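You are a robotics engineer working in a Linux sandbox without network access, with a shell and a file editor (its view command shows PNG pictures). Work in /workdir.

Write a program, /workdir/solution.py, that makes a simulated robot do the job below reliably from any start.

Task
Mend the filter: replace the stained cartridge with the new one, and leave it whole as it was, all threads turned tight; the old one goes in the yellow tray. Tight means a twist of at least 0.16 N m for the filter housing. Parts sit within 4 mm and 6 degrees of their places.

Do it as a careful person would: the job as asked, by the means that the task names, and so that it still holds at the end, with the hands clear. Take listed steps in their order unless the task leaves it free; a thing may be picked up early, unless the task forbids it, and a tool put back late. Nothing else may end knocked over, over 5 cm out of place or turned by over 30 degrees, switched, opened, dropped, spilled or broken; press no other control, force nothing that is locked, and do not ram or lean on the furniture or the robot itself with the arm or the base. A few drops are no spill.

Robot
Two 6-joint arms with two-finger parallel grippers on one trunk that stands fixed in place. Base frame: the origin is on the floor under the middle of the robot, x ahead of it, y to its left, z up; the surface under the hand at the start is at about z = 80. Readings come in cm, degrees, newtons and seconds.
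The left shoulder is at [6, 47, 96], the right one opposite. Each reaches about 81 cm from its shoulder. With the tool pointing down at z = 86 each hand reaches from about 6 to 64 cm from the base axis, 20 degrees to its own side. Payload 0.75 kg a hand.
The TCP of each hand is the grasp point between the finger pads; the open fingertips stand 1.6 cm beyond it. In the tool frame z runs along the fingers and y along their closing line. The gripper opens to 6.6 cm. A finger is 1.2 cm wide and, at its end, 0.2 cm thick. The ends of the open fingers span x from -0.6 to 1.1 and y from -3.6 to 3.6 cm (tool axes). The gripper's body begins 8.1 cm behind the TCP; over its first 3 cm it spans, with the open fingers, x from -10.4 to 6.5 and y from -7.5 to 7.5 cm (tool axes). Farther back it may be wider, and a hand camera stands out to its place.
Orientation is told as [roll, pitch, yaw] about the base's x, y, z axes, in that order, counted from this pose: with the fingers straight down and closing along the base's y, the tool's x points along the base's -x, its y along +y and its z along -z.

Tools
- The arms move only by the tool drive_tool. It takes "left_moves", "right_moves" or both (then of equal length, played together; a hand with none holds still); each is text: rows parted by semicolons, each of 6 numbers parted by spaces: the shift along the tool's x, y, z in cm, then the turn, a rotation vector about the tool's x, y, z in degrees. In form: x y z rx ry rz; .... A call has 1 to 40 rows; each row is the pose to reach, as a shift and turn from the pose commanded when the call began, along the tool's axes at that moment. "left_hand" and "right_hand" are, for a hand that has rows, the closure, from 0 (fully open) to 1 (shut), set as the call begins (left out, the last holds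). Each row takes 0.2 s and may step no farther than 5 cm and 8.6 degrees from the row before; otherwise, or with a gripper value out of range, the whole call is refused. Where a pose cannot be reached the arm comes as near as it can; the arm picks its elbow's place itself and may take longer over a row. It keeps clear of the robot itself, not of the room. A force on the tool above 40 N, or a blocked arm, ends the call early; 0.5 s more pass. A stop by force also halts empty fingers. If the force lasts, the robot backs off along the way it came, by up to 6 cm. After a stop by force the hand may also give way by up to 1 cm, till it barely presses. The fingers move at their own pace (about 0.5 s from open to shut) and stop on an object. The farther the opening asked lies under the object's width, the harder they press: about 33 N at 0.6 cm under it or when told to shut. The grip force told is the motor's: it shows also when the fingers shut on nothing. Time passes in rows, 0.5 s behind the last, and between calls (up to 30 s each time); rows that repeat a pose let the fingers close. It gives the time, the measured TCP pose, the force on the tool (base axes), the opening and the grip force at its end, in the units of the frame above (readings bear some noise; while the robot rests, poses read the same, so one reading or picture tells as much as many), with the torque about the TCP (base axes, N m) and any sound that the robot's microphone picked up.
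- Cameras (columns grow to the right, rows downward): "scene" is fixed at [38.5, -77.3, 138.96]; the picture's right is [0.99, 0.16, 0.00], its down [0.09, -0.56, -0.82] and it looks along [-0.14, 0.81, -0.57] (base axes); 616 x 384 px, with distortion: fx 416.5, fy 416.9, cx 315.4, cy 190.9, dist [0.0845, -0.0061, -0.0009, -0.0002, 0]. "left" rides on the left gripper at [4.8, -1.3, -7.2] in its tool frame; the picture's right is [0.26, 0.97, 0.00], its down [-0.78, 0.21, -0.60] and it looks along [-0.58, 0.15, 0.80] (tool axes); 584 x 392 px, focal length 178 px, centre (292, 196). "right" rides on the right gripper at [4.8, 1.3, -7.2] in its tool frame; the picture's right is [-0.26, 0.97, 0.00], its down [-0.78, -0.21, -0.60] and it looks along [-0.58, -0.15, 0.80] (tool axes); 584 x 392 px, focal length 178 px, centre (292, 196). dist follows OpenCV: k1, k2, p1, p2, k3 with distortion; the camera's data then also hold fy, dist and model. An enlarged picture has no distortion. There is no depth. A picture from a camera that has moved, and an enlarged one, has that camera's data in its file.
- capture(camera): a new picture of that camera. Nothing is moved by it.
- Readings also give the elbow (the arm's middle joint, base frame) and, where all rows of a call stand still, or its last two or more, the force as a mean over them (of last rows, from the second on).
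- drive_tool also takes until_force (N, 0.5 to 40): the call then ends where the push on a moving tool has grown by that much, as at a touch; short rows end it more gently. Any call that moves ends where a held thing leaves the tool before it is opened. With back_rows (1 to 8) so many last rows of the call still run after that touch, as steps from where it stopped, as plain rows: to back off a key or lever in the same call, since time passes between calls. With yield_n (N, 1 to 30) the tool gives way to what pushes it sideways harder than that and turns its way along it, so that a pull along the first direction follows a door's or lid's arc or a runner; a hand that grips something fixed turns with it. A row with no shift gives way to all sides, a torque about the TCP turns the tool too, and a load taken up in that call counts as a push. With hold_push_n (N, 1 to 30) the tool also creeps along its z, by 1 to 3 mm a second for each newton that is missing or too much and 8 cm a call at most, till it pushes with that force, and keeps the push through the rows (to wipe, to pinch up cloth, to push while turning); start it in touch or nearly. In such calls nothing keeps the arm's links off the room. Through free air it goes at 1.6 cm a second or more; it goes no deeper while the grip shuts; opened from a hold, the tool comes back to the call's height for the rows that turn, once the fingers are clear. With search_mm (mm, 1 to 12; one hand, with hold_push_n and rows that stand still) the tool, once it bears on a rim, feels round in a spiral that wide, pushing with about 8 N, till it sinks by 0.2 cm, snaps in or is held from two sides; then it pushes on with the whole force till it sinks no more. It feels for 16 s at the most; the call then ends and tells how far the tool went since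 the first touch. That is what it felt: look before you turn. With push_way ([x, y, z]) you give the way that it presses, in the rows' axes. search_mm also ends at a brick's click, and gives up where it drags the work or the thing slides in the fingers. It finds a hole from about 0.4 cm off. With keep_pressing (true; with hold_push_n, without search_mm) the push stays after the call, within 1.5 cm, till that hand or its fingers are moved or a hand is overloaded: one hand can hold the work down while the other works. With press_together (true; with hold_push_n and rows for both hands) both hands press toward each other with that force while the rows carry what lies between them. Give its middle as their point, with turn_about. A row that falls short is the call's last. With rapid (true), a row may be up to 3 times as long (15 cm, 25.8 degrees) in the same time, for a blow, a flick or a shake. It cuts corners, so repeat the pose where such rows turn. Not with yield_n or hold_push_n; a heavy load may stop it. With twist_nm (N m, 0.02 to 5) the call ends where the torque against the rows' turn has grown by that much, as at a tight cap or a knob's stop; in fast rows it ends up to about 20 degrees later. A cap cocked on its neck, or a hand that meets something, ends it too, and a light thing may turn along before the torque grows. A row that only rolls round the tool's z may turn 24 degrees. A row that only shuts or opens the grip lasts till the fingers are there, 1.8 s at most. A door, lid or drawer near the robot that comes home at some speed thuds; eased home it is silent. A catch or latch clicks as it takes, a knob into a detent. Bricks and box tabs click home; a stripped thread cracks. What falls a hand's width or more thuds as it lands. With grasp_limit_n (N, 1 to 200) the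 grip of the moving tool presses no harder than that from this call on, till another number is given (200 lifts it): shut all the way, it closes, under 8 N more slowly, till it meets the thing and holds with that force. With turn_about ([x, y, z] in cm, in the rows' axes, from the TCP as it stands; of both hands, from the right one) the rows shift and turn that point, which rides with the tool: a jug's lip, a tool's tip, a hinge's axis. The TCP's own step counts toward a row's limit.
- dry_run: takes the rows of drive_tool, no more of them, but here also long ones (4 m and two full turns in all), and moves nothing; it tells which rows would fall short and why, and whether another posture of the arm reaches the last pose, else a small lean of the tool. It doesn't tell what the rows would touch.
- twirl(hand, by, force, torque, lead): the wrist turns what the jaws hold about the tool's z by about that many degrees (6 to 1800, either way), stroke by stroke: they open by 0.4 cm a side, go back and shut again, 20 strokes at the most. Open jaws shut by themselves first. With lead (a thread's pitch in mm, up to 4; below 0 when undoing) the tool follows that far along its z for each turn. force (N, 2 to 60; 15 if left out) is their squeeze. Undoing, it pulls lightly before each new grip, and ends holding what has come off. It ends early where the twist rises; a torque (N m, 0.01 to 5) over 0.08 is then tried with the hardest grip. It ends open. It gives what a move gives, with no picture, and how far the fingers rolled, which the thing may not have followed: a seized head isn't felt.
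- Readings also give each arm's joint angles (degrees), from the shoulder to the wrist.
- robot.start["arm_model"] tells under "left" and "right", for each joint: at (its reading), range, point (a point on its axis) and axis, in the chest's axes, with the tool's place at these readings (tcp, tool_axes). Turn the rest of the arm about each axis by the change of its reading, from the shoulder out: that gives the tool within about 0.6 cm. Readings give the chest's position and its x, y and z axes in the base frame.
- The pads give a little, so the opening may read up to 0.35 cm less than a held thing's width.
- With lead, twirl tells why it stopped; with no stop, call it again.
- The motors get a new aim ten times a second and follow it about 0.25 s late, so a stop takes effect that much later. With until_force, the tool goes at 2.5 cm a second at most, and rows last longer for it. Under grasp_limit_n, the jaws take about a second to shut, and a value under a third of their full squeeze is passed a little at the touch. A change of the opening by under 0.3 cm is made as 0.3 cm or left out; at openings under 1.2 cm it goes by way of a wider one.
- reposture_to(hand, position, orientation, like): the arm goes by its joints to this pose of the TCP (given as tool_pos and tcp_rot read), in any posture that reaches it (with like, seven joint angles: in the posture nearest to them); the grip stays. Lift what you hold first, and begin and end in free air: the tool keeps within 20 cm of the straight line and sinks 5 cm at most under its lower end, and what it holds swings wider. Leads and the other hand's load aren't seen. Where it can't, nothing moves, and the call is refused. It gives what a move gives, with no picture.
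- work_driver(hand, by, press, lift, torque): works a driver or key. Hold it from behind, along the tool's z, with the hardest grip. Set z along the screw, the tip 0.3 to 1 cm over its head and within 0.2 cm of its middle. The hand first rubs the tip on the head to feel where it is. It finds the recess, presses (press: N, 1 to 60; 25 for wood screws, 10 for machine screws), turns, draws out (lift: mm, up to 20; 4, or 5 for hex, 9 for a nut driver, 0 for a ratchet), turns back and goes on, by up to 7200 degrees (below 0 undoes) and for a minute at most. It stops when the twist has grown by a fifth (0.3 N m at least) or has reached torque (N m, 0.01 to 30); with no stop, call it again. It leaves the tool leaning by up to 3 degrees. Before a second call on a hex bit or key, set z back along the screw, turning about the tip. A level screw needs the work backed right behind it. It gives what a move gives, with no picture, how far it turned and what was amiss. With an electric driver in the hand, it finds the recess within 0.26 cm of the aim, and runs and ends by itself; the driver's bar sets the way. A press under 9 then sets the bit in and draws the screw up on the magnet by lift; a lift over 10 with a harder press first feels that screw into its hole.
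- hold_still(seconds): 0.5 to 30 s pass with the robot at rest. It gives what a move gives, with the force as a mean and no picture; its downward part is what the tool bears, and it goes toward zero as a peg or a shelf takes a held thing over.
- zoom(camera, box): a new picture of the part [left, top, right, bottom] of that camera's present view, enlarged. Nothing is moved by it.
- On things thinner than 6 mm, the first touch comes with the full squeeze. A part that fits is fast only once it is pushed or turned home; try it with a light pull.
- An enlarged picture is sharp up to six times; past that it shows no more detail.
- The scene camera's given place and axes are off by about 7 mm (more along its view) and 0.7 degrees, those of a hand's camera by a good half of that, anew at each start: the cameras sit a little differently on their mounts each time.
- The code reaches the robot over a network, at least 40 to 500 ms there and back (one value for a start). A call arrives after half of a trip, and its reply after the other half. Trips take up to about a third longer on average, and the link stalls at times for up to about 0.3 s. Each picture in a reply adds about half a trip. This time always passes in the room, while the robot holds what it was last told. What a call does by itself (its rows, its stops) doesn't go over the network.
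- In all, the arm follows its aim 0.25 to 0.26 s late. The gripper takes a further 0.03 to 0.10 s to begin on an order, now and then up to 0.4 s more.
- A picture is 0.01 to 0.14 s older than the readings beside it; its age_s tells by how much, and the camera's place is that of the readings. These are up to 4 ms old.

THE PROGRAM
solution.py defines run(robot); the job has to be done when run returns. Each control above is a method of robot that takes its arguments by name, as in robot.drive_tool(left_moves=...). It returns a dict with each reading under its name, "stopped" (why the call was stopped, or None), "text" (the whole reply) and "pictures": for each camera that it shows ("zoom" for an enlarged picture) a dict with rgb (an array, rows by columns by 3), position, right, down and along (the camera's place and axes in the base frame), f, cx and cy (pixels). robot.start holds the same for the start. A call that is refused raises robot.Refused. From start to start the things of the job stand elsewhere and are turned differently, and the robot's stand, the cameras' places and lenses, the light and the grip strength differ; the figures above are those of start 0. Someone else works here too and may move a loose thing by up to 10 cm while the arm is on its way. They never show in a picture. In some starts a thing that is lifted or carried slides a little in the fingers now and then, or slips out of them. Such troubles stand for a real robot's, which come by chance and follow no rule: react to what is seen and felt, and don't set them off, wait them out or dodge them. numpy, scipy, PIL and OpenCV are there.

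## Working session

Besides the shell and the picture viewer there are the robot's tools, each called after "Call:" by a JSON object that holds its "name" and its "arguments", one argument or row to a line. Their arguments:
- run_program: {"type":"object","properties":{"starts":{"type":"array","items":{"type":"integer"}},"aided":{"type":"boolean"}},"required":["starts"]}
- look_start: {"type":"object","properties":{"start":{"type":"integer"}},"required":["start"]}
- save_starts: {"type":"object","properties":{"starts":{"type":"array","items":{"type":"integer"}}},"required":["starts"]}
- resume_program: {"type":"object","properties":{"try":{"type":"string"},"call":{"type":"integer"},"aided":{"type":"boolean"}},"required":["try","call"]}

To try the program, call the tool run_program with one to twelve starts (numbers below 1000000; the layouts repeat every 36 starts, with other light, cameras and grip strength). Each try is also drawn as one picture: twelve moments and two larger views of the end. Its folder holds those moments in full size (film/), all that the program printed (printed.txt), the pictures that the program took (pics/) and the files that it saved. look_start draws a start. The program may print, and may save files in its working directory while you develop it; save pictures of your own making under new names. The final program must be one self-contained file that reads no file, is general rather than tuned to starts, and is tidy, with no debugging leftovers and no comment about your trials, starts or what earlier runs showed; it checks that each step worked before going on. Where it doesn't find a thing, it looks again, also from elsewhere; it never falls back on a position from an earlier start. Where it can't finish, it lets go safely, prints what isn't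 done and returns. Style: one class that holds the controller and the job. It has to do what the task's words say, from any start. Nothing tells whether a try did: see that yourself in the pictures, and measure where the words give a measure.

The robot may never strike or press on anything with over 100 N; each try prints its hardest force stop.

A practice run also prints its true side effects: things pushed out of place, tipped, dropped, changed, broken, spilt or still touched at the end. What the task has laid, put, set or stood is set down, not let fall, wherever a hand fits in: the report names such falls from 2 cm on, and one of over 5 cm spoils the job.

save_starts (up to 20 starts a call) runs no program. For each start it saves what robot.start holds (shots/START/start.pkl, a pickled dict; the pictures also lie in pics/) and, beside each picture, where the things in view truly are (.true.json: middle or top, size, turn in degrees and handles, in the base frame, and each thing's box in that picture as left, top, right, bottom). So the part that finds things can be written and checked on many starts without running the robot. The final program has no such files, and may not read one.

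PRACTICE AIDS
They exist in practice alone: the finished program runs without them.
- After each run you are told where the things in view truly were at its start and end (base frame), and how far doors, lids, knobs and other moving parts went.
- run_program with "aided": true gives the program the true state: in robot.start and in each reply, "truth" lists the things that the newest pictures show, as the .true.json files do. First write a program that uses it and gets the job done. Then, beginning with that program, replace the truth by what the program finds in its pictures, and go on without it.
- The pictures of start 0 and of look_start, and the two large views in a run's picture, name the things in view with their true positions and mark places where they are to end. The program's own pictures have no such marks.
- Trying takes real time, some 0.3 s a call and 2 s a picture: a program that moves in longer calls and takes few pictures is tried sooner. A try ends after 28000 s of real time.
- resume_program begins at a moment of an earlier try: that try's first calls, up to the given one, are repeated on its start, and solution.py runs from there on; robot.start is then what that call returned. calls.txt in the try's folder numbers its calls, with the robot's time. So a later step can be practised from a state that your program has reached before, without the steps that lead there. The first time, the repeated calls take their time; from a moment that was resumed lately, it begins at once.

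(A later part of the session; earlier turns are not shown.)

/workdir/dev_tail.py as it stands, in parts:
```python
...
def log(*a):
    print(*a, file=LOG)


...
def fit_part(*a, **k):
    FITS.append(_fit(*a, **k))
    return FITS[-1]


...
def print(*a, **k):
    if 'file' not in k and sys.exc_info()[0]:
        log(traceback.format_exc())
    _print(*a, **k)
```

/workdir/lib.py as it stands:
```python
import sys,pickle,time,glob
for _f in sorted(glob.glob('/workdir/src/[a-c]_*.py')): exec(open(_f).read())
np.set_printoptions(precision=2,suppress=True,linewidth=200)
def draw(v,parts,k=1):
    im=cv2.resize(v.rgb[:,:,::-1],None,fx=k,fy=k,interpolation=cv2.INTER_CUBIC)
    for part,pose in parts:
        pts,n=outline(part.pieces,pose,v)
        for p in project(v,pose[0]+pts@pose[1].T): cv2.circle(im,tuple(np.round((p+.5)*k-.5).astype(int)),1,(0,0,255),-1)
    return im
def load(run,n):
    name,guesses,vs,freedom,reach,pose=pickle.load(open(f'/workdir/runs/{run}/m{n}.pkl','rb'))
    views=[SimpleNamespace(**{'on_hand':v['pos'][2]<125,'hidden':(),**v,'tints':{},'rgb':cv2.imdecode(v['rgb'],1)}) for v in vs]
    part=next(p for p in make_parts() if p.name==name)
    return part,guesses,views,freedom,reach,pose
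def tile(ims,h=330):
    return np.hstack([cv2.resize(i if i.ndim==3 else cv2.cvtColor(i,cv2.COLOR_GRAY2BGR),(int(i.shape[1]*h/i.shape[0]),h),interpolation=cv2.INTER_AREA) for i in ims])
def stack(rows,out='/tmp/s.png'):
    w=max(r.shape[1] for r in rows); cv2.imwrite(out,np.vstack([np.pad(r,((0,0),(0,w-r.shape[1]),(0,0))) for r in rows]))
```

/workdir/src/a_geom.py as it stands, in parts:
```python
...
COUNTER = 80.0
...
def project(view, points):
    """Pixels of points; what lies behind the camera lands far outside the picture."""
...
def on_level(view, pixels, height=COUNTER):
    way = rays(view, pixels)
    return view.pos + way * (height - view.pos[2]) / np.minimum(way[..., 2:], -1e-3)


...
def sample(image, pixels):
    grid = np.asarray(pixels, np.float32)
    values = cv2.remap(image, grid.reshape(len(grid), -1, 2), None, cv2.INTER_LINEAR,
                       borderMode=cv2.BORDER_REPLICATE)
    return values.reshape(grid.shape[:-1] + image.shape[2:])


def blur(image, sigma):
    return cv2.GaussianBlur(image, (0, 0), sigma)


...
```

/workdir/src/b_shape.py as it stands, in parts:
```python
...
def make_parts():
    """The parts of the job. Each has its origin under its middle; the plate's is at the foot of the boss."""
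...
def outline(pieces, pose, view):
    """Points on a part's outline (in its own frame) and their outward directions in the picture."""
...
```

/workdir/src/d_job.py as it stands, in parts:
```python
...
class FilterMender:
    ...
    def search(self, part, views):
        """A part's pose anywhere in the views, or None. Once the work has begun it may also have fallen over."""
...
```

```bash
cd /workdir && cat t_m.py; python3 t_m.py 031_start17:29 031_start17:30 031_start21:34; awk '/choose new/{f=1} f' runs/031_start21/log.txt | grep -v "  fix" | grep -v "  dr" | cut -c1-190 | sed -n 10,45p
```

```text
exec(open('/workdir/lib.py').read())
rows=[]
for a in sys.argv[1:]:
    run,n=a.split(':'); part,guesses,views,freedom,reach,pose=load(run,n)
    fits=[fit_part(part,g,views,freedom or (part.freedom if upright(g) else [1.5,1.5,.7,6,6,15]),reach) for g in guesses]; p,sh=max(fits,key=lambda f:sum(f[1]))
    print(a,part.name,p[0],np.degrees(p[1][:2,2]),np.round(sh,2))
    rows.append(tile([draw(v,[(part,p)]) for v in views[:3]]+[np.clip(tint(v,part.colour)*128+64,0,255).astype(np.uint8) for v in views[:2]],260))
stack(rows)
031_start17:29 new cartridge [35.67 -4.92 83.01] [ 3.   -0.83] [0.47 0.49 0.52]
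031_start17:30 new cartridge [35.91 -4.66 82.98] [ 0. -0.] [0.19 0.37 0.4 ]
031_start21:34 new cartridge [41.6   5.25 84.2 ] [ 0. -0.] [0.05 0.21 0.5 ]
[229 t390] m26 new cartridge OK [47.49 16.68 82.85] ax [2.05 1.39] [0.68 0.79 0.71] T [47.3, 16.6] z82.9 yaw162.0 tilt1
[230 t394]   go l [47.47 16.53 94.42] [14. 10.] n 1 err [-0.11  0.04 -0.4 ] 0.57 F [-0.8, -0.1, -2.8]
[231 t398]   go l [41.36  5.16 94.39] [-50.  12.] n 1 err [-0.01  0.06 -0.19] 0.21 F [1.4, -1.1, -1.0]
[234 t398] m27 new cartridge OK [41.64  5.16 88.24] ax [-2.03  0.48] [0.07 0.78 0.77] T [41.2, 5.1] z88.1 yaw98.0 tilt2
[234 t398] m28 boss OK [41.81  5.12 83.  ] ax [0. 0.] [0.91 0.98 0.62] T [41.5, 1.2] z80.0 yaw-90.0 tilt0
[236 t402]   go l [41.73  5.09 92.36] [-50.  10.] n 2 err [-0.03 -0.06  0.08] 0.11 F [0.5, 0.0, -1.6]
[239 t402] m29 new cartridge OK [41.83  4.98 86.42] ax [-0.28 -0.05] [0.09 0.79 0.59] T [41.5, 5.0] z86.4 yaw98.0 tilt0
[246 t412]   go l [41.68  5.18 92.39] [-50.  10.] n 7 err [ 0.05 -0.04 -0.03] 0.10 F [0.5, -1.1, -0.9]
[257 t427]   jaws 0.0 6.55 0.1 moved [ 0.   -0.    0.01] F [0.1, 0.4, -0.1] T [-0.01, -0.03, 0.0]
[258 t431]   go l [41.8   5.07 97.28] [-50.  11.] n 1 err [ 0.05 -0.    0.  ] 0.30 F [-0.9, 3.1, -1.3]
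[262 t431] m30 new cartridge OK [41.82  5.08 84.13] ax [ 0. -0.] [0.11 0.92 0.7 ] T [41.6, 5.0] z84.2 yaw98.0 tilt0
[262 t431] == choose housing left 15 [41.81  5.12 83.6 ]
[263 t434]   go l [ 41.78   5.11 101.  ] [-49.  11.] n 1 err [0.05 0.12 0.16] 0.27 F [-0.2, -0.1, -0.8]
[264 t438]   go l [ 43.    28.98 101.  ] [-26.  15.] n 1 err [0.   0.06 0.49] 0.99 F [-0.1, 0.4, 0.0]
[266 t440]   go l [43.   28.98 97.86] [-26.  15.] n 2 err [-0.05  0.02  0.07] 0.15 F [-0.5, 0.0, -0.6]
[269 t440] m31 housing OK [43.15 28.91 79.98] ax [-0.  0.] [0.87 0.89 0.93] T [43.0, 28.9] z80.0 yaw12.0 tilt0
[270 t444]   go l [43.36 28.8  94.32] [-26.  15.] n 1 err [0.03 0.04 0.03] 0.15 F [0.4, 0.3, -1.3]
[271 t447]   go l [43.36 28.8  89.71] [-26.  15.] n 1 err [0.1  0.03 0.  ] 0.22 F [0.8, -0.4, -1.0]
[272 t448]   jaws 1.0 5.85 21.7 moved [-0.05 -0.04  0.01] F [0.3, 0.1, 0.3] T [0.02, -0.1, 0.03]
[278 t453] m32 housing OK [43.09 28.9  83.67] ax [0.01 0.35] [0.88 0.91 0.92] T [42.9, 29.0] z83.7 yaw13.0 tilt0
[279 t457]   go l [ 43.32  28.78 105.61] [-26.  15.] n 1 err [-0.06  0.05  0.11] 0.28 F [-0.9, 0.2, -1.8]
[281 t462]   go l [ 41.95   4.86 105.61] [-49.  15.] n 2 err [ 0.08 -0.09 -0.2 ] 0.12 F [3.8, -3.3, 1.4]
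[284 t462] m33 housing OK [41.89  5.08 95.57] ax [-0.11  0.01] [0.72 0.9  0.73] T [41.6, 5.0] z95.7 yaw-11.0 tilt0
[284 t462] m34 new cartridge NONE [41.6   5.25 84.2 ] ax [ 0. -0.] [0.05 0.21 0.5 ] T [41.6, 5.0] z84.2 yaw98.0 tilt0
[287 t462] m35 new cartridge NONE [38.62  5.13 83.07] ax [ -0.14 -57.29] [0.38 0.36 0.32] T [41.6, 5.0] z84.2 yaw98.0 tilt0
[290 t462] m36 new cartridge NONE [38.34  5.79 84.53] ax [  0.67 -57.2 ] [0.35 0.43 0.35] T [41.6, 5.0] z84.2 yaw98.0 tilt0
[293 t462] m37 new cartridge NONE [38.71 -3.22 82.99] ax [-1.53 57.26] [0.33 0.46 0.36] T [41.6, 5.0] z84.2 yaw98.0 tilt0
[294 t482]   go r [ 27.04 -26.95 101.57] [44. 35.] n 1 err [-0.05 -0.22  0.31] 0.66 F [0.0, -1.1, -0.4]
[297 t482] m38 new cartridge OK [38.65  1.14 82.88] ax [-0.89 57.29] [0.47 0.29 0.69] T [41.6, 5.0] z84.2 yaw98.0 tilt0
Traceback (most recent call last):
  File "solution.py", line 677, in run
    steps[0][1]()
    ~~~~~~~~~~~^^
  File "solution.py", line 673, in <lambda>
    ('put the housing back', lambda: self.transfer(self.housing, self.housing_seat)),
                                     ~~~~~~~~~~~~~^^^^^^^^^^^^^^^^^^^^^^^^^^^^^^^^^
```

View /tmp/s.png

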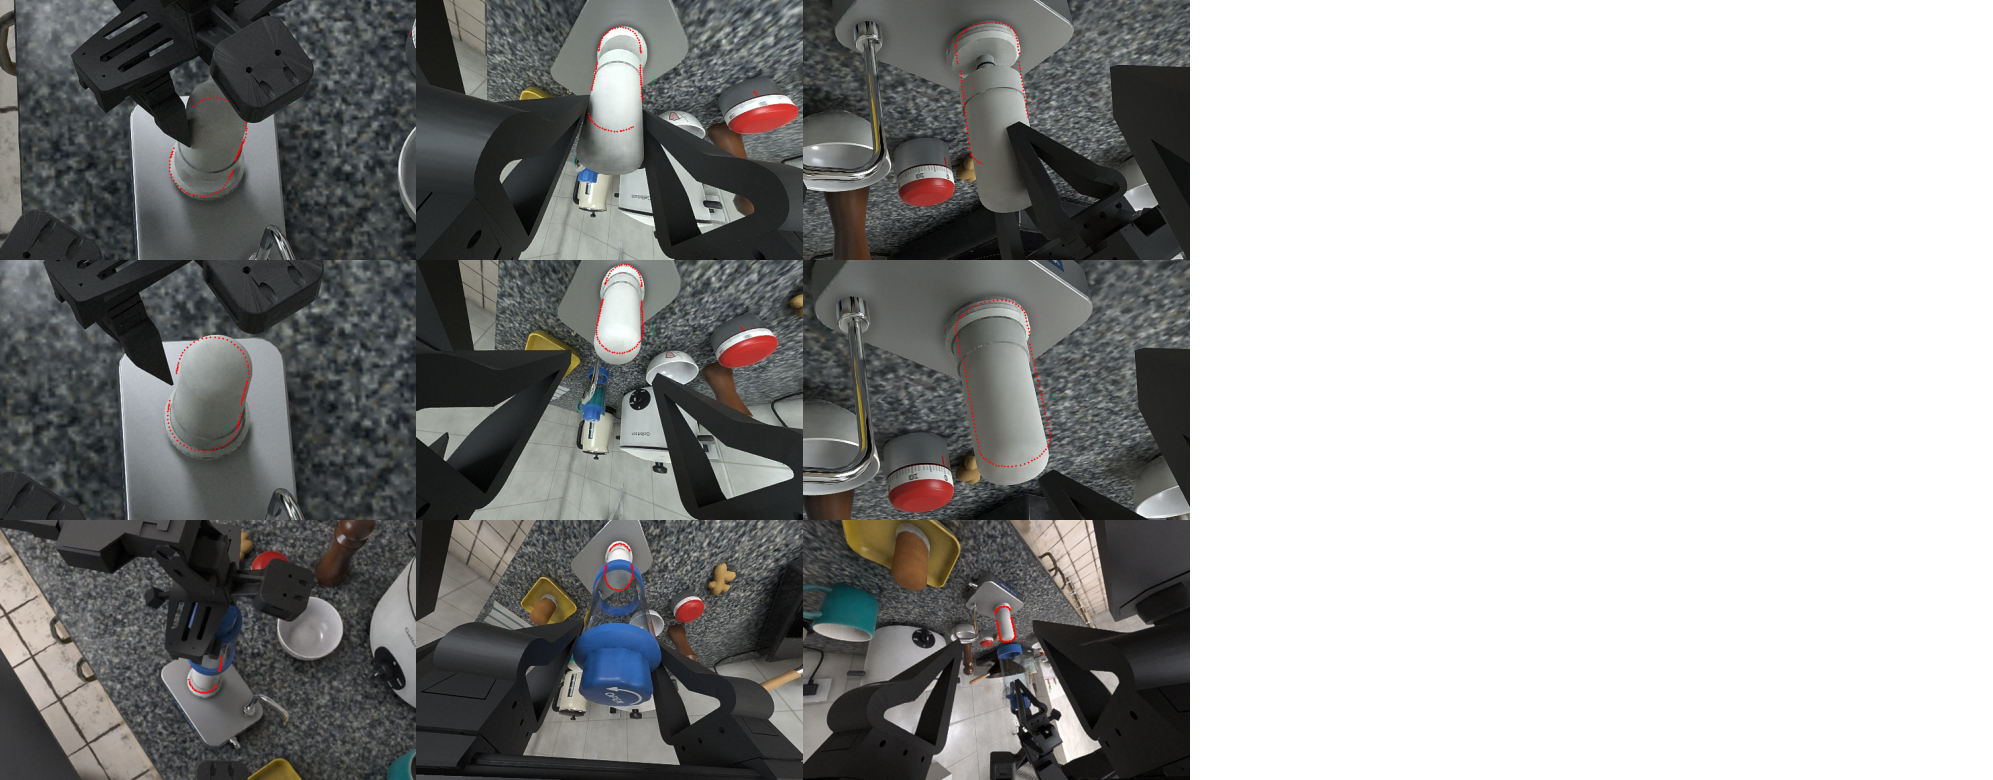

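```bash
cd /workdir && cat lib.py; nproc; free -g | head -2; for r in 020 021 022 023 025 026 027 028 029 030 031; do echo -n "$r: "; grep -h "new cartridge \(OK\|NONE\)" runs/${r}_*/log.txt 2>/dev/null | wc -l; done; ls runs/031_start17 | head -30; du -sh runs
```

```text
import sys,pickle,time,glob
for _f in sorted(glob.glob('/workdir/src/[a-c]_*.py')): exec(open(_f).read())
np.set_printoptions(precision=2,suppress=True,linewidth=200)
def draw(v,parts,k=1):
    im=cv2.resize(v.rgb[:,:,::-1],None,fx=k,fy=k,interpolation=cv2.INTER_CUBIC)
    for part,pose in parts:
        pts,n=outline(part.pieces,pose,v)
        for p in project(v,pose[0]+pts@pose[1].T): cv2.circle(im,tuple(np.round((p+.5)*k-.5).astype(int)),1,(0,0,255),-1)
    return im
def load(run,n):
    name,guesses,vs,freedom,reach,pose=pickle.load(open(f'/workdir/runs/{run}/m{n}.pkl','rb'))
    views=[SimpleNamespace(**{'on_hand':v['pos'][2]<125,'hidden':(),**v,'tints':{},'rgb':cv2.imdecode(v['rgb'],1)}) for v in vs]
    part=next(p for p in make_parts() if p.name==name)
    return part,guesses,views,freedom,reach,pose
def tile(ims,h=330):
    return np.hstack([cv2.resize(i if i.ndim==3 else cv2.cvtColor(i,cv2.COLOR_GRAY2BGR),(int(i.shape[1]*h/i.shape[0]),h),interpolation=cv2.INTER_AREA) for i in ims])
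def stack(rows,out='/tmp/s.png'):
    w=max(r.shape[1] for r in rows); cv2.imwrite(out,np.vstack([np.pad(r,((0,0),(0,w-r.shape[1]),(0,0))) for r in rows]))
2
               total        used        free      shared  buff/cache   available
Mem:               3           0           2           0           0           3
020: 21
021: 66
022: 3
023: 90
025: 2
026: 32
027: 22
028: 16
029: 4
030: 13
031: 93
bare.png
calls.txt
film
film.png
log.txt
m1.pkl
m10.pkl
m11.pkl
m12.pkl
m13.pkl
m14.pkl
m15.pkl
m16.pkl
m17.pkl
m18.pkl
m19.pkl
m2.pkl
m20.pkl
m21.pkl
m22.pkl
m23.pkl
m24.pkl
m25.pkl
m26.pkl
m27.pkl
m28.pkl
m29.pkl
m3.pkl
m30.pkl
m31.pkl
20G	runs
```

```bash
cd /workdir && cat > t_set.py <<'EOF'
# index of saved measurements with truth
import re,glob,pickle,os,numpy as np
f=lambda s:np.array([float(x) for x in s.replace(',',' ').split()])
out=[]
for d in sorted(glob.glob('runs/0[2-9][0-9]_start*')):
    if not os.path.exists(d+'/log.txt') or int(d[5:8])<21: continue
    rows=[]
    for l in open(d+'/log.txt'):
        m=re.search(r'\] m(\d+) (housing|new cartridge|stained cartridge|boss|tray|plate) (OK|NONE) \[(.*?)\] ax \[(.*?)\] \[(.*?)\] T \[(.*?)\] z([\d.]+) yaw(\S+) tilt(\d+)',l)
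        if m and os.path.exists(f'{d}/m{m[1]}.pkl'): rows.append(dict(run=d[5:],n=int(m[1]),name=m[2],ok=m[3]=='OK',pos=f(m[4]),ax=f(m[5]),sh=f(m[6]),T=f(m[7]),z=float(m[8]),tilt=int(m[10])))
    offs=[r['pos'][:2]-r['T'] for r in rows if r['name']=='housing' and r['ok'] and r['tilt']<2 and np.abs(r['pos'][:2]-r['T']).max()<1]
    if not offs: continue
    for r in rows:
        r['off']=np.median(offs,0)
        name,guesses,vs,freedom,reach,pose=pickle.load(open(f"{d}/m{r['n']}.pkl",'rb'))
        r['kind']='any' if reach>1 else 'hold' if freedom else 'known'
        out.append(r)
pickle.dump(out,open('set.pkl','wb'))
import collections
print(collections.Counter((r['name'],r['kind'],r['tilt']>20) for r in out))
for name in ('new cartridge','stained cartridge','housing'):
  for kind in ('hold','known','any'):
    s=np.array([np.sort(np.r_[0,r['sh']])[-2:].sum() for r in out if r['name']==name and r['kind']==kind and r['tilt']<20 and np.abs(r['pos'][:2]-r['T']-r['off']).max()<.5 and abs(r['pos'][2]-r['z'])<.5])
    if len(s): print(name,kind,len(s),np.percentile(s,[0,2,5,10,25,50]).round(2))
EOF
python3 t_set.py
```

```text
Counter({('housing', 'hold', False): 622, ('housing', 'known', False): 243, ('new cartridge', 'hold', False): 145, ('stained cartridge', 'hold', False): 104, ('new cartridge', 'any', False): 62, ('new cartridge', 'known', False): 58, ('housing', 'any', False): 38, ('tray', 'any', False): 37, ('housing', 'known', True): 36, ('tray', 'hold', False): 35, ('tray', 'known', False): 24, ('stained cartridge', 'known', False): 22, ('new cartridge', 'any', True): 17, ('boss', 'hold', False): 15, ('new cartridge', 'known', True): 13, ('boss', 'known', False): 10, ('new cartridge', 'hold', True): 6, ('housing', 'any', True): 6, ('stained cartridge', 'known', True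): 6, ('stained cartridge', 'any', True): 5, ('stained cartridge', 'any', False): 1})
new cartridge hold 141 [0.35 0.88 0.95 1.   1.26 1.49]
new cartridge known 45 [0.71 0.76 0.92 0.97 1.45 1.59]
new cartridge any 39 [1.51 1.54 1.82 1.94 1.96 1.98]
stained cartridge hold 93 [0.77 0.9  1.   1.19 1.55 1.74]
stained cartridge known 22 [1.3  1.32 1.36 1.53 1.71 1.75]
stained cartridge any 1 [1.76 1.76 1.76 1.76 1.76 1.76]
housing hold 615 [1.14 1.41 1.47 1.52 1.61 1.68]
housing known 236 [1.35 1.54 1.57 1.61 1.67 1.72]
housing any 33 [1.34 1.4  1.44 1.47 1.5  1.62]
```

```bash
cd /workdir && cat > t_low.py <<'EOF'
exec(open('/workdir/lib.py').read())
S=pickle.load(open('set.pkl','rb'))
name=sys.argv[1]; a,b=int(sys.argv[2]),int(sys.argv[3])
R=[r for r in S if r['name']==name and r['tilt']<20 and r['kind']!='any']
R.sort(key=lambda r:np.sort(np.r_[0,r['sh']])[-2:].sum())
rows=[];row=[]
for r in R[a:b]:
    part,guesses,views,freedom,reach,pose=load(r['run'],r['n'])
    p=(np.r_[r['T']+r['off'],r['z']],np.eye(3))
    print(r['run'],r['n'],r['kind'],r['sh'],'err',r['pos']-p[0])
    row.append(tile([draw(v,[(part,p)]) for v in views[:3]],200))
    if len(row)==2: rows.append(np.hstack(row)); row=[]
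stack(rows)
EOF
python3 t_low.py 'new cartridge' 0 14
```

```text
023_start24 15 hold [0.35 0.  ] err [0.12 0.   0.01]
023_start24 26 hold [0.36 0.  ] err [0.12 0.01 0.  ]
031_start17 51 known [0.11 0.18 0.23] err [-15.7    2.31   1.03]
031_start17 36 known [0.07 0.3  0.15] err [-15.98  12.62   1.27]
031_start17 33 known [0.18 0.29 0.08] err [-15.04  12.79  -2.99]
031_start17 39 known [0.24 0.28 0.2 ] err [-16.58  11.78   0.07]
031_start17 41 known [0.25 0.35 0.25] err [-3.1  -7.01 -0.34]
023_start24 22 hold [0.36 0.   0.25] err [  7.35 -26.46   0.36]
031_start17 43 known [0.17 0.47 0.  ] err [-14.8   45.92  -3.  ]
031_start17 48 known [0.11 0.31 0.33] err [-16.52   9.16  -1.47]
031_start17 31 known [0.22 0.48 0.18] err [-0.14  0.17 -0.9 ]
031_start17 46 known [0.17 0.4  0.31] err [-15.96  32.86  -2.07]
031_start21 34 known [0.05 0.21 0.5 ] err [-0.22  0.19  0.  ]
031_start17 54 known [0.34 0.22 0.38] err [-2.77 -0.32 -1.46]
```

View /tmp/s.png

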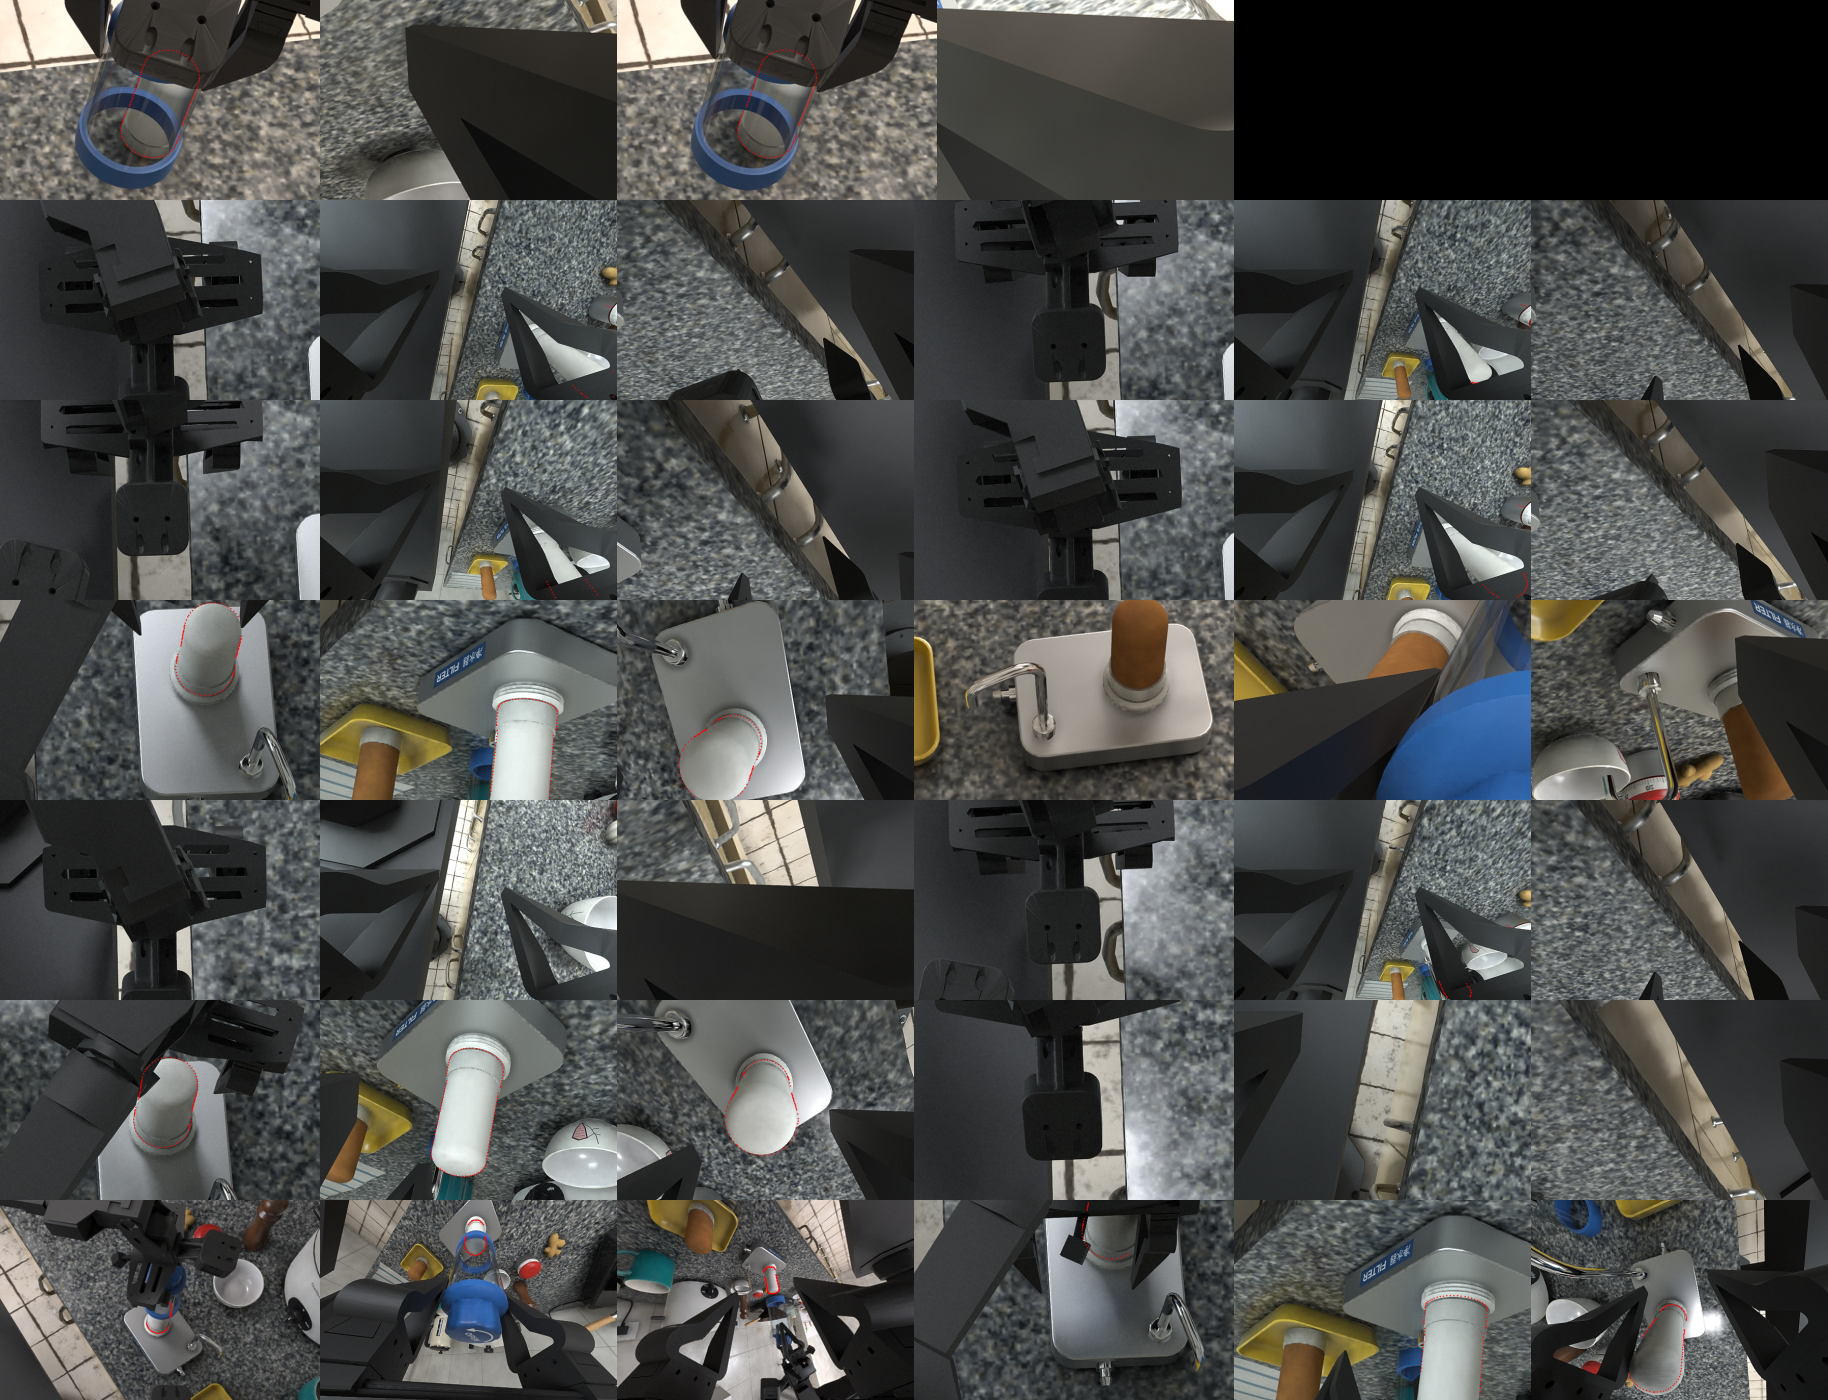

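```bash
cd /workdir && cat > t_white.py <<'EOF'
exec(open('/workdir/lib.py').read())
S=pickle.load(open('set.pkl','rb'))
# colour inside the cartridge and outside, along the outline, when it stands on or hangs over the seat
rows=[]
for r in S:
    if r['name']!='new cartridge' or r['tilt']>3 or r['kind']=='any' or not 83.9<r['z']<87: continue
    part,guesses,views,freedom,reach,pose=load(r['run'],r['n'])
    p=(np.r_[r['T']+r['off'],r['z']],np.eye(3))
    if np.linalg.norm(guesses[0][0]-p[0])>1.5: continue
    for k,v in enumerate(views):
        pts,n=outline(part.pieces,p,v)
        if len(pts)<20: continue
        per=v.f[0]/((p[0]+[0,0,4]-v.pos)@v.rot[:,2]); px=project(v,p[0]+pts)
        im=np.log(blur(v.rgb.astype(np.float32),per*.06+.3)+25)
        a,b=sample(im,(px-n*.4*per)[None])[0],sample(im,(px+n*.4*per)[None])[0]
        q=on_level(v,px+n*.4*per,83)[:,:2]-p[0][:2]
        m=(abs(q[:,0])<4.8)&(q[:,1]<5)&(q[:,1]>-9)&(np.linalg.norm(q,axis=1)>3.4)&(a.mean(1)>4.6)&(b.mean(1)>4.5)
        if m.sum()>5:
            d=(a-b)[m]; rows.append(np.r_[k,np.percentile(d.mean(1),[10,50,90]),np.median(d[:,0]-d[:,2]),np.median(d[:,1]-d[:,2]),np.median(d[:,1]-d[:,0])])
rows=np.array(rows); np.set_printoptions(precision=3)
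for k in range(3):
    R=rows[rows[:,0]==k]; print(k,len(R)); print(np.percentile(R[:,1:],[5,25,50,75,95],axis=0))
EOF
python3 t_white.py
```

```text
0 69
[[-0.888 -0.821 -0.736 -0.114 -0.052 -0.034]
 [-0.714 -0.578 -0.459 -0.006  0.009 -0.012]
 [-0.461 -0.238 -0.117  0.036  0.034 -0.001]
 [-0.242 -0.072  0.138  0.057  0.05   0.011]
 [-0.067  0.024  0.627  0.117  0.089  0.062]]
1 78
[[-0.106  0.104  0.19  -0.046 -0.029 -0.05 ]
 [ 0.082  0.238  0.392 -0.032 -0.023 -0.004]
 [ 0.448  0.554  0.586 -0.018 -0.015  0.004]
 [ 0.529  0.585  0.631 -0.006 -0.008  0.01 ]
 [ 0.585  0.617  0.668  0.149  0.079  0.015]]
2 57
[[-0.351 -0.165  0.102 -0.054 -0.025 -0.017]
 [-0.308 -0.052  0.219 -0.015  0.001 -0.002]
 [-0.236  0.003  0.303  0.004  0.012  0.005]
 [-0.187  0.25   0.329  0.035  0.029  0.014]
 [-0.045  0.323  0.426  0.073  0.055  0.031]]
```

```bash
cd /workdir && cat > t_var.py <<'EOF'
exec(open('/workdir/lib.py').read())
cv2.setNumThreads(1)
S=pickle.load(open('set.pkl','rb'))
V=sys.argv[1]; OPENING,BOTH,THR=[float(x) for x in V.split(',')[:3]]
if OPENING>=0:
  _t=tint
  def tint(view,colour):
    if colour=='white' and colour not in view.tints:
        im=view.rgb.min(2)
        if OPENING:
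            k=int(OPENING*view.f[0]/(view.pos[2]-COUNTER+5))//2*2+1
            im=cv2.morphologyEx(cv2.GaussianBlur(im,(0,0),.6),cv2.MORPH_OPEN,cv2.getStructuringElement(cv2.MORPH_ELLIPSE,(k,k)))
        view.tints[colour]=np.log(im.astype(np.float32)+25)/.7
    return _t(view,colour)
  def find_edges(view, colour, pixels, normals, per_cm, reach):
    step = max(0.5, per_cm * 0.015)
    half = int(reach * per_cm / step) + 7
    offsets = np.arange(-half, half + 1) * step
    lines = pixels[:, None] + normals[:, None] * offsets[:, None]
    sideways = (normals[:, ::-1] * [1, -1])[:, None] * per_cm
    profile = np.mean([sample(tint(view, colour), lines + sideways * s) for s in (-0.1, -0.05, 0, 0.05, 0.1)], 0)
    taps = np.arange(-7, 8) * np.exp(-np.arange(-7, 8) ** 2 / 12.5)
    fall = cv2.filter2D(profile, -1, -taps[None] / taps[8:].sum(), borderType=cv2.BORDER_REPLICATE)
    if BOTH and colour=='white':
        lit=profile-abs(fall)/2>np.log(BOTH+25)/.7
        fall=np.where(lit,abs(fall),fall)
    best = np.argmax((np.minimum(fall, 0.5 + 0.2 * fall) * (1 - 0.5 * (offsets / offsets[-1]) ** 2))[:, 1:-1], 1) + 1
    lo, mid, hi = (fall[np.arange(len(best)), best + k] for k in (-1, 0, 1))
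    return offsets[best] + step * np.clip(0.5 * (lo - hi) / (lo + hi - 2 * mid - 1e-9), -1, 1), mid > THR
res=[]
two=lambda s:np.sort(np.r_[0,s])[-2:].sum()
for r in S:
    if r['name']!='new cartridge' or r['tilt']>3 or r['kind']=='any' or not 83.9<r['z']<89: continue
    part,guesses,views,freedom,reach,pose=load(r['run'],r['n'])
    p=np.r_[r['T']+r['off'],r['z']]
    if np.linalg.norm(guesses[0][0]-p)>1.5: continue
    free=[.4,.4,.6,2,2,.01] if r['z']>84.5 else part.freedom
    good=fit_part(part,(p+[.15,-.1,.15],np.eye(3)),views,free,.8)
    bad=[fit_part(part,(p+d,np.eye(3)),views,free,.8) for d in ([0,0,-1.2],[0,0,-2.4],[0,0,-3.2])]
    far=[fit_part(part,(p+d,np.eye(3)),views,part.freedom,.8) for d in ([-4.5,0,0],[0,7,0])]
    res.append((r['run'],r['n'],np.linalg.norm(good[0][0][:2]-p[:2]),abs(good[0][0][2]-p[2]),two(good[1]),sum(good[1])-max([sum(b[1]) for b in bad if np.linalg.norm(b[0][0]-p)>.6]+[0]),max(two(b[1]) for b in far)))
A=np.array([x[2:] for x in res]); 
print(V,len(A),'\n xy',np.percentile(A[:,0],[50,90,100]),'z',np.percentile(A[:,1],[50,90,100]),'\n true',np.percentile(A[:,2],[0,3,10,50]),'margin',np.percentile(A[:,3],[0,3,10,50]),'absent',np.percentile(A[:,4],[50,90,97,100]))
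print(' worst',[res[i][:2] for i in np.argsort(A[:,3])[:4]],[res[i][:2] for i in np.argsort(A[:,2])[:3]])
EOF
export OMP_NUM_THREADS=1 OPENBLAS_NUM_THREADS=1; time (python3 t_var.py 0,0,0.2 > /tmp/a & python3 t_var.py 0.8,0,0.2 >/tmp/b; wait; cat /tmp/a /tmp/b)
```

```text
0,0,0.2 94 
 xy [0.07 0.15 0.73] z [0.06 0.18 0.33] 
 true [0.82 0.87 0.95 1.34] margin [-0.44 -0.1   0.09  0.39] absent [0.5  0.66 0.73 0.82]
 worst [('021_start1', 31), ('021_start1', 41), ('031_start15', 29), ('021_start1', 36)] [('031_start15', 34), ('021_start3', 30), ('031_start21', 34)]
0.8,0,0.2 94 
 xy [0.08 0.33 0.77] z [0.07 0.21 0.52] 
 true [0.73 0.82 0.89 1.28] margin [-0.41 -0.15  0.07  0.43] absent [0.32 0.44 0.6  0.71]
 worst [('021_start1', 31), ('021_start1', 41), ('021_start1', 36), ('031_start21', 34)] [('031_start21', 34), ('021_start1', 31), ('021_start3', 40)]
real	0m30.218s
user	0m59.033s
sys	0m0.234s
```

```bash
cd /workdir && export OMP_NUM_THREADS=1 OPENBLAS_NUM_THREADS=1; for p in "0,1,0.2 0,70,0.2" "0,70,0.1 0.8,70,0.1" "0.5,70,0.08 0.5,1,0.1"; do set -- $p; python3 t_var.py $1 > /tmp/a & python3 t_var.py $2 >/tmp/b; wait; cat /tmp/a /tmp/b; done
```

```text
0,1,0.2 94 
 xy [0.08 0.18 0.71] z [0.05 0.21 0.4 ] 
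 true [0.92 1.05 1.25 1.51] margin [-0.44  0.02  0.28  0.63] absent [0.79 0.96 1.01 1.05]
 worst [('021_start1', 31), ('021_start1', 36), ('021_start1', 41), ('031_start14', 34)] [('021_start1', 31), ('031_start21', 34), ('021_start1', 36)]
0,70,0.2 94 
 xy [0.07 0.18 0.76] z [0.05 0.21 0.38] 
 true [1.02 1.12 1.18 1.48] margin [-0.38  0.02  0.25  0.61] absent [0.77 0.93 1.   1.1 ]
 worst [('021_start1', 31), ('021_start1', 41), ('021_start1', 36), ('031_start15', 34)] [('031_start21', 34), ('021_start1', 31), ('031_start15', 34)]
0,70,0.1 94 
 xy [0.07 0.14 0.78] z [0.04 0.21 0.38] 
 true [1.05 1.15 1.24 1.62] margin [-0.27 -0.02  0.25  0.63] absent [0.88 1.07 1.15 1.19]
 worst [('021_start1', 31), ('021_start1', 36), ('021_start1', 41), ('031_start14', 34)] [('021_start1', 36), ('031_start21', 34), ('031_start15', 34)]
0.8,70,0.1 94 
 xy [0.08 0.22 0.86] z [0.05 0.21 0.45] 
 true [0.94 1.06 1.12 1.48] margin [-0.42 -0.07  0.07  0.52] absent [0.66 0.85 0.91 1.12]
 worst [('021_start1', 31), ('021_start1', 36), ('031_start15', 34), ('031_start25', 34)] [('031_start15', 34), ('021_start1', 31), ('021_start3', 40)]
0.5,70,0.08 94 
 xy [0.07 0.16 0.78] z [0.05 0.21 0.39] 
 true [1.08 1.14 1.22 1.53] margin [-0.29  0.04  0.27  0.58] absent [0.79 0.95 0.98 1.1 ]
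 worst [('021_start1', 31), ('021_start1', 36), ('031_start3', 34), ('031_start15', 34)] [('031_start21', 34), ('031_start15', 34), ('021_start1', 31)]
0.5,1,0.1 94 
 xy [0.08 0.19 0.72] z [0.05 0.22 0.39] 
 true [0.93 1.11 1.27 1.53] margin [-0.53  0.04  0.27  0.6 ] absent [0.79 0.92 0.97 1.07]
 worst [('021_start1', 31), ('021_start1', 36), ('021_start1', 41), ('030_start20', 51)] [('021_start1', 31), ('031_start21', 34), ('030_start20', 51)]
```

```bash
cd /workdir && cat > t_var.py <<'EOF'
exec(open('/workdir/lib.py').read())
cv2.setNumThreads(1)
S=pickle.load(open('set.pkl','rb'))
V=sys.argv[1]
if V!='src':
  SIDE,BOTH,THR,K=[float(x) for x in V.split(',')]
  def find_edges(view, colour, pixels, normals, per_cm, reach):
    step = max(0.5, per_cm * 0.015)
    half = int(reach * per_cm / step) + 7
    offsets = np.arange(-half, half + 1) * step
    sideways = (normals[:, ::-1] * [1, -1])[:, None] * per_cm
    lines = pixels[:, None] + normals[:, None] * offsets[:, None]
    profile = np.mean([sample(tint(view, colour), lines + sideways * s) for s in np.linspace(-SIDE,SIDE,7)], 0)
    taps = np.arange(-7, 8) * np.exp(-np.arange(-7, 8) ** 2 / 12.5)
    fall = cv2.filter2D(profile, -1, -taps[None] / taps[8:].sum(), borderType=cv2.BORDER_REPLICATE)
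    if BOTH and colour=='white':
        lit=profile-abs(fall)/2>np.log(BOTH+25)/.7
        fall=np.where(lit,abs(fall),fall)
    best = np.argmax((np.minimum(fall, 0.5 + 0.2 * fall) * (1 - 0.5 * (offsets / offsets[-1]) ** 2))[:, 1:-1], 1) + 1
    lo, mid, hi = (fall[np.arange(len(best)), best + k] for k in (-1, 0, 1))
    gaps=offsets[best] + step * np.clip(0.5 * (lo - hi) / (lo + hi - 2 * mid - 1e-9), -1, 1)
    inner=pixels[:,None]+normals[:,None]*(gaps[:,None,None]-1.5-.25*per_cm)+sideways*np.linspace(-.4,.4,9)[:,None]
    vals=sample(blur(tint(view,colour),.8),inner)
    rough=np.abs(np.diff(vals[:,::2],2)).mean(1)
    return gaps, mid > THR+K*rough
res=[];by={(r['run'],r['n']):r for r in S}
two=lambda s:np.sort(np.r_[0,s])[-2:].sum()
for r in S:
    if r['name']!='new cartridge' or r['tilt']>3 or r['kind']=='any' or not 83.9<r['z']<89: continue
    part,guesses,views,freedom,reach,pose=load(r['run'],r['n'])
    p=np.r_[r['T']+r['off'],r['z']]
    if np.linalg.norm(guesses[0][0]-p)>1.5: continue
    q=by.get((r['run'],r['n']-1)); under=False
    if q and q['name']=='housing' and q['pos'][2]>90 and r['z']<84.5:
        under=True
        for v in views: v.hidden=[*v.hidden,*[q['pos']+x for x in make_parts()[0].pieces[1:]]]
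    free=[.4,.4,.6,2,2,.01] if r['z']>84.5 else part.freedom
    good=fit_part(part,(p+[.15,-.1,.15],np.eye(3)),views,free,.8)
    bad=[fit_part(part,(p+d,np.eye(3)),views,free,.8) for d in ([0,0,-1.2],[0,0,-2.4],[0,0,-3.2])]
    far=[fit_part(part,(p+d,np.eye(3)),views,part.freedom,.8) for d in ([-4.5,0,0],[0,7,0])]
    res.append((r['run'],r['n'],np.linalg.norm(good[0][0][:2]-p[:2]),abs(good[0][0][2]-p[2]),two(good[1]),sum(good[1])-max([sum(b[1]) for b in bad if np.linalg.norm(b[0][0]-p)>.6]+[0]),max(two(b[1]) for b in far),under))
for u in (0,1):
  R=[x for x in res if x[-1]==u]; A=np.array([x[2:] for x in R]); 
  print(V,len(A),'xy',np.percentile(A[:,0],[50,90,100]),'z',np.percentile(A[:,1],[50,90,100]),'true',np.percentile(A[:,2],[0,3,10,50]),'margin',np.percentile(A[:,3],[0,3,10,50]),'absent',np.percentile(A[:,4],[50,90,100]))
  print('   worst',[R[i][0][:3]+R[i][0][9:]+':%d'%R[i][1] for i in [*np.argsort(A[:,3])[:2],*np.argsort(A[:,2])[:2],np.argmax(A[:,0])]])
EOF
export OMP_NUM_THREADS=1 OPENBLAS_NUM_THREADS=1; for p in "src 0.1,70,0.1,2" "0.25,70,0.08,2 0.25,70,0.08,4" "0.25,1,0.08,4 0.25,70,0.05,6"; do set -- $p; python3 t_var.py $1 > /tmp/a & python3 t_var.py $2 >/tmp/b; wait; cat /tmp/a /tmp/b; done
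```

```text
src 61 xy [0.06 0.12 0.21] z [0.05 0.17 0.33] true [1.17 1.19 1.27 1.46] margin [-0.16  0.06  0.16  0.47] absent [0.48 0.59 0.72]
   worst ['03115:29', '03117:29', '03119:27', '03119:29', '03121:27']
src 33 xy [0.13 0.39 0.73] z [0.07 0.18 0.41] true [0.82 0.85 0.93 1.  ] margin [-0.36 -0.24 -0.06  0.26] absent [0.53 0.72 0.82]
   worst ['0211:31', '0211:41', '03115:34', '03121:34', '03121:34']
0.1,70,0.1,2 61 xy [0.07 0.11 0.23] z [0.03 0.15 0.38] true [1.34 1.38 1.41 1.54] margin [0.16 0.35 0.49 0.69] absent [0.3  0.43 0.53]
   worst ['03115:29', '0313:27', '02333:29', '02330:30', '03121:27']
0.1,70,0.1,2 33 xy [0.1  0.3  0.79] z [0.12 0.33 0.38] true [1.01 1.03 1.08 1.26] margin [-0.35 -0.01  0.16  0.41] absent [0.59 0.75 0.89]
   worst ['0211:31', '0211:36', '03020:51', '03115:34', '03121:34']
0.25,70,0.08,2 61 xy [0.06 0.12 0.24] z [0.03 0.16 0.38] true [1.35 1.4  1.45 1.57] margin [0.34 0.42 0.5  0.69] absent [0.34 0.45 0.51]
   worst ['03119:29', '03115:29', '0216:28', '02330:30', '03121:27']
0.25,70,0.08,2 33 xy [0.1  0.42 0.75] z [0.1  0.32 0.39] true [0.91 0.98 1.1  1.34] margin [-0.17 -0.13  0.15  0.46] absent [0.58 0.8  0.85]
   worst ['0211:31', '0211:36', '03121:34', '0211:36', '03121:34']
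0.25,70,0.08,4 61 xy [0.07 0.12 0.24] z [0.03 0.16 0.38] true [1.09 1.29 1.31 1.43] margin [0.06 0.35 0.44 0.64] absent [0.27 0.39 0.47]
   worst ['02333:29', '03115:29', '02333:29', '03117:29', '03121:27']
0.25,70,0.08,4 33 xy [0.11 0.26 0.74] z [0.11 0.26 0.36] true [0.92 0.99 1.02 1.21] margin [-0.24 -0.02  0.13  0.4 ] absent [0.5  0.67 0.8 ]
   worst ['0211:31', '03114:34', '03121:34', '0213:35', '03121:34']
0.25,1,0.08,4 61 xy [0.07 0.12 0.25] z [0.04 0.18 0.39] true [1.16 1.29 1.32 1.46] margin [0.11 0.24 0.4  0.67] absent [0.28 0.42 0.51]
   worst ['03115:29', '02333:29', '02333:29', '03117:29', '0313:27']
0.25,1,0.08,4 33 xy [0.11 0.48 0.74] z [0.1  0.33 0.36] true [0.88 0.96 1.04 1.22] margin [-0.22 -0.2   0.01  0.46] absent [0.52 0.67 0.89]
   worst ['0211:36', '0211:31', '03121:34', '0211:36', '03121:34']
0.25,70,0.05,6 61 xy [0.07 0.11 0.25] z [0.03 0.16 0.26] true [1.   1.2  1.25 1.37] margin [0.13 0.23 0.36 0.56] absent [0.26 0.37 0.47]
   worst ['02333:29', '0313:29', '02333:29', '03117:29', '03121:27']
0.25,70,0.05,6 33 xy [0.1  0.31 0.55] z [0.09 0.22 0.33] true [0.95 0.95 0.98 1.17] margin [-0.22 -0.12  0.19  0.35] absent [0.45 0.59 0.65]
   worst ['0211:31', '03114:34', '0219:30', '0217:32', '03121:34']
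```

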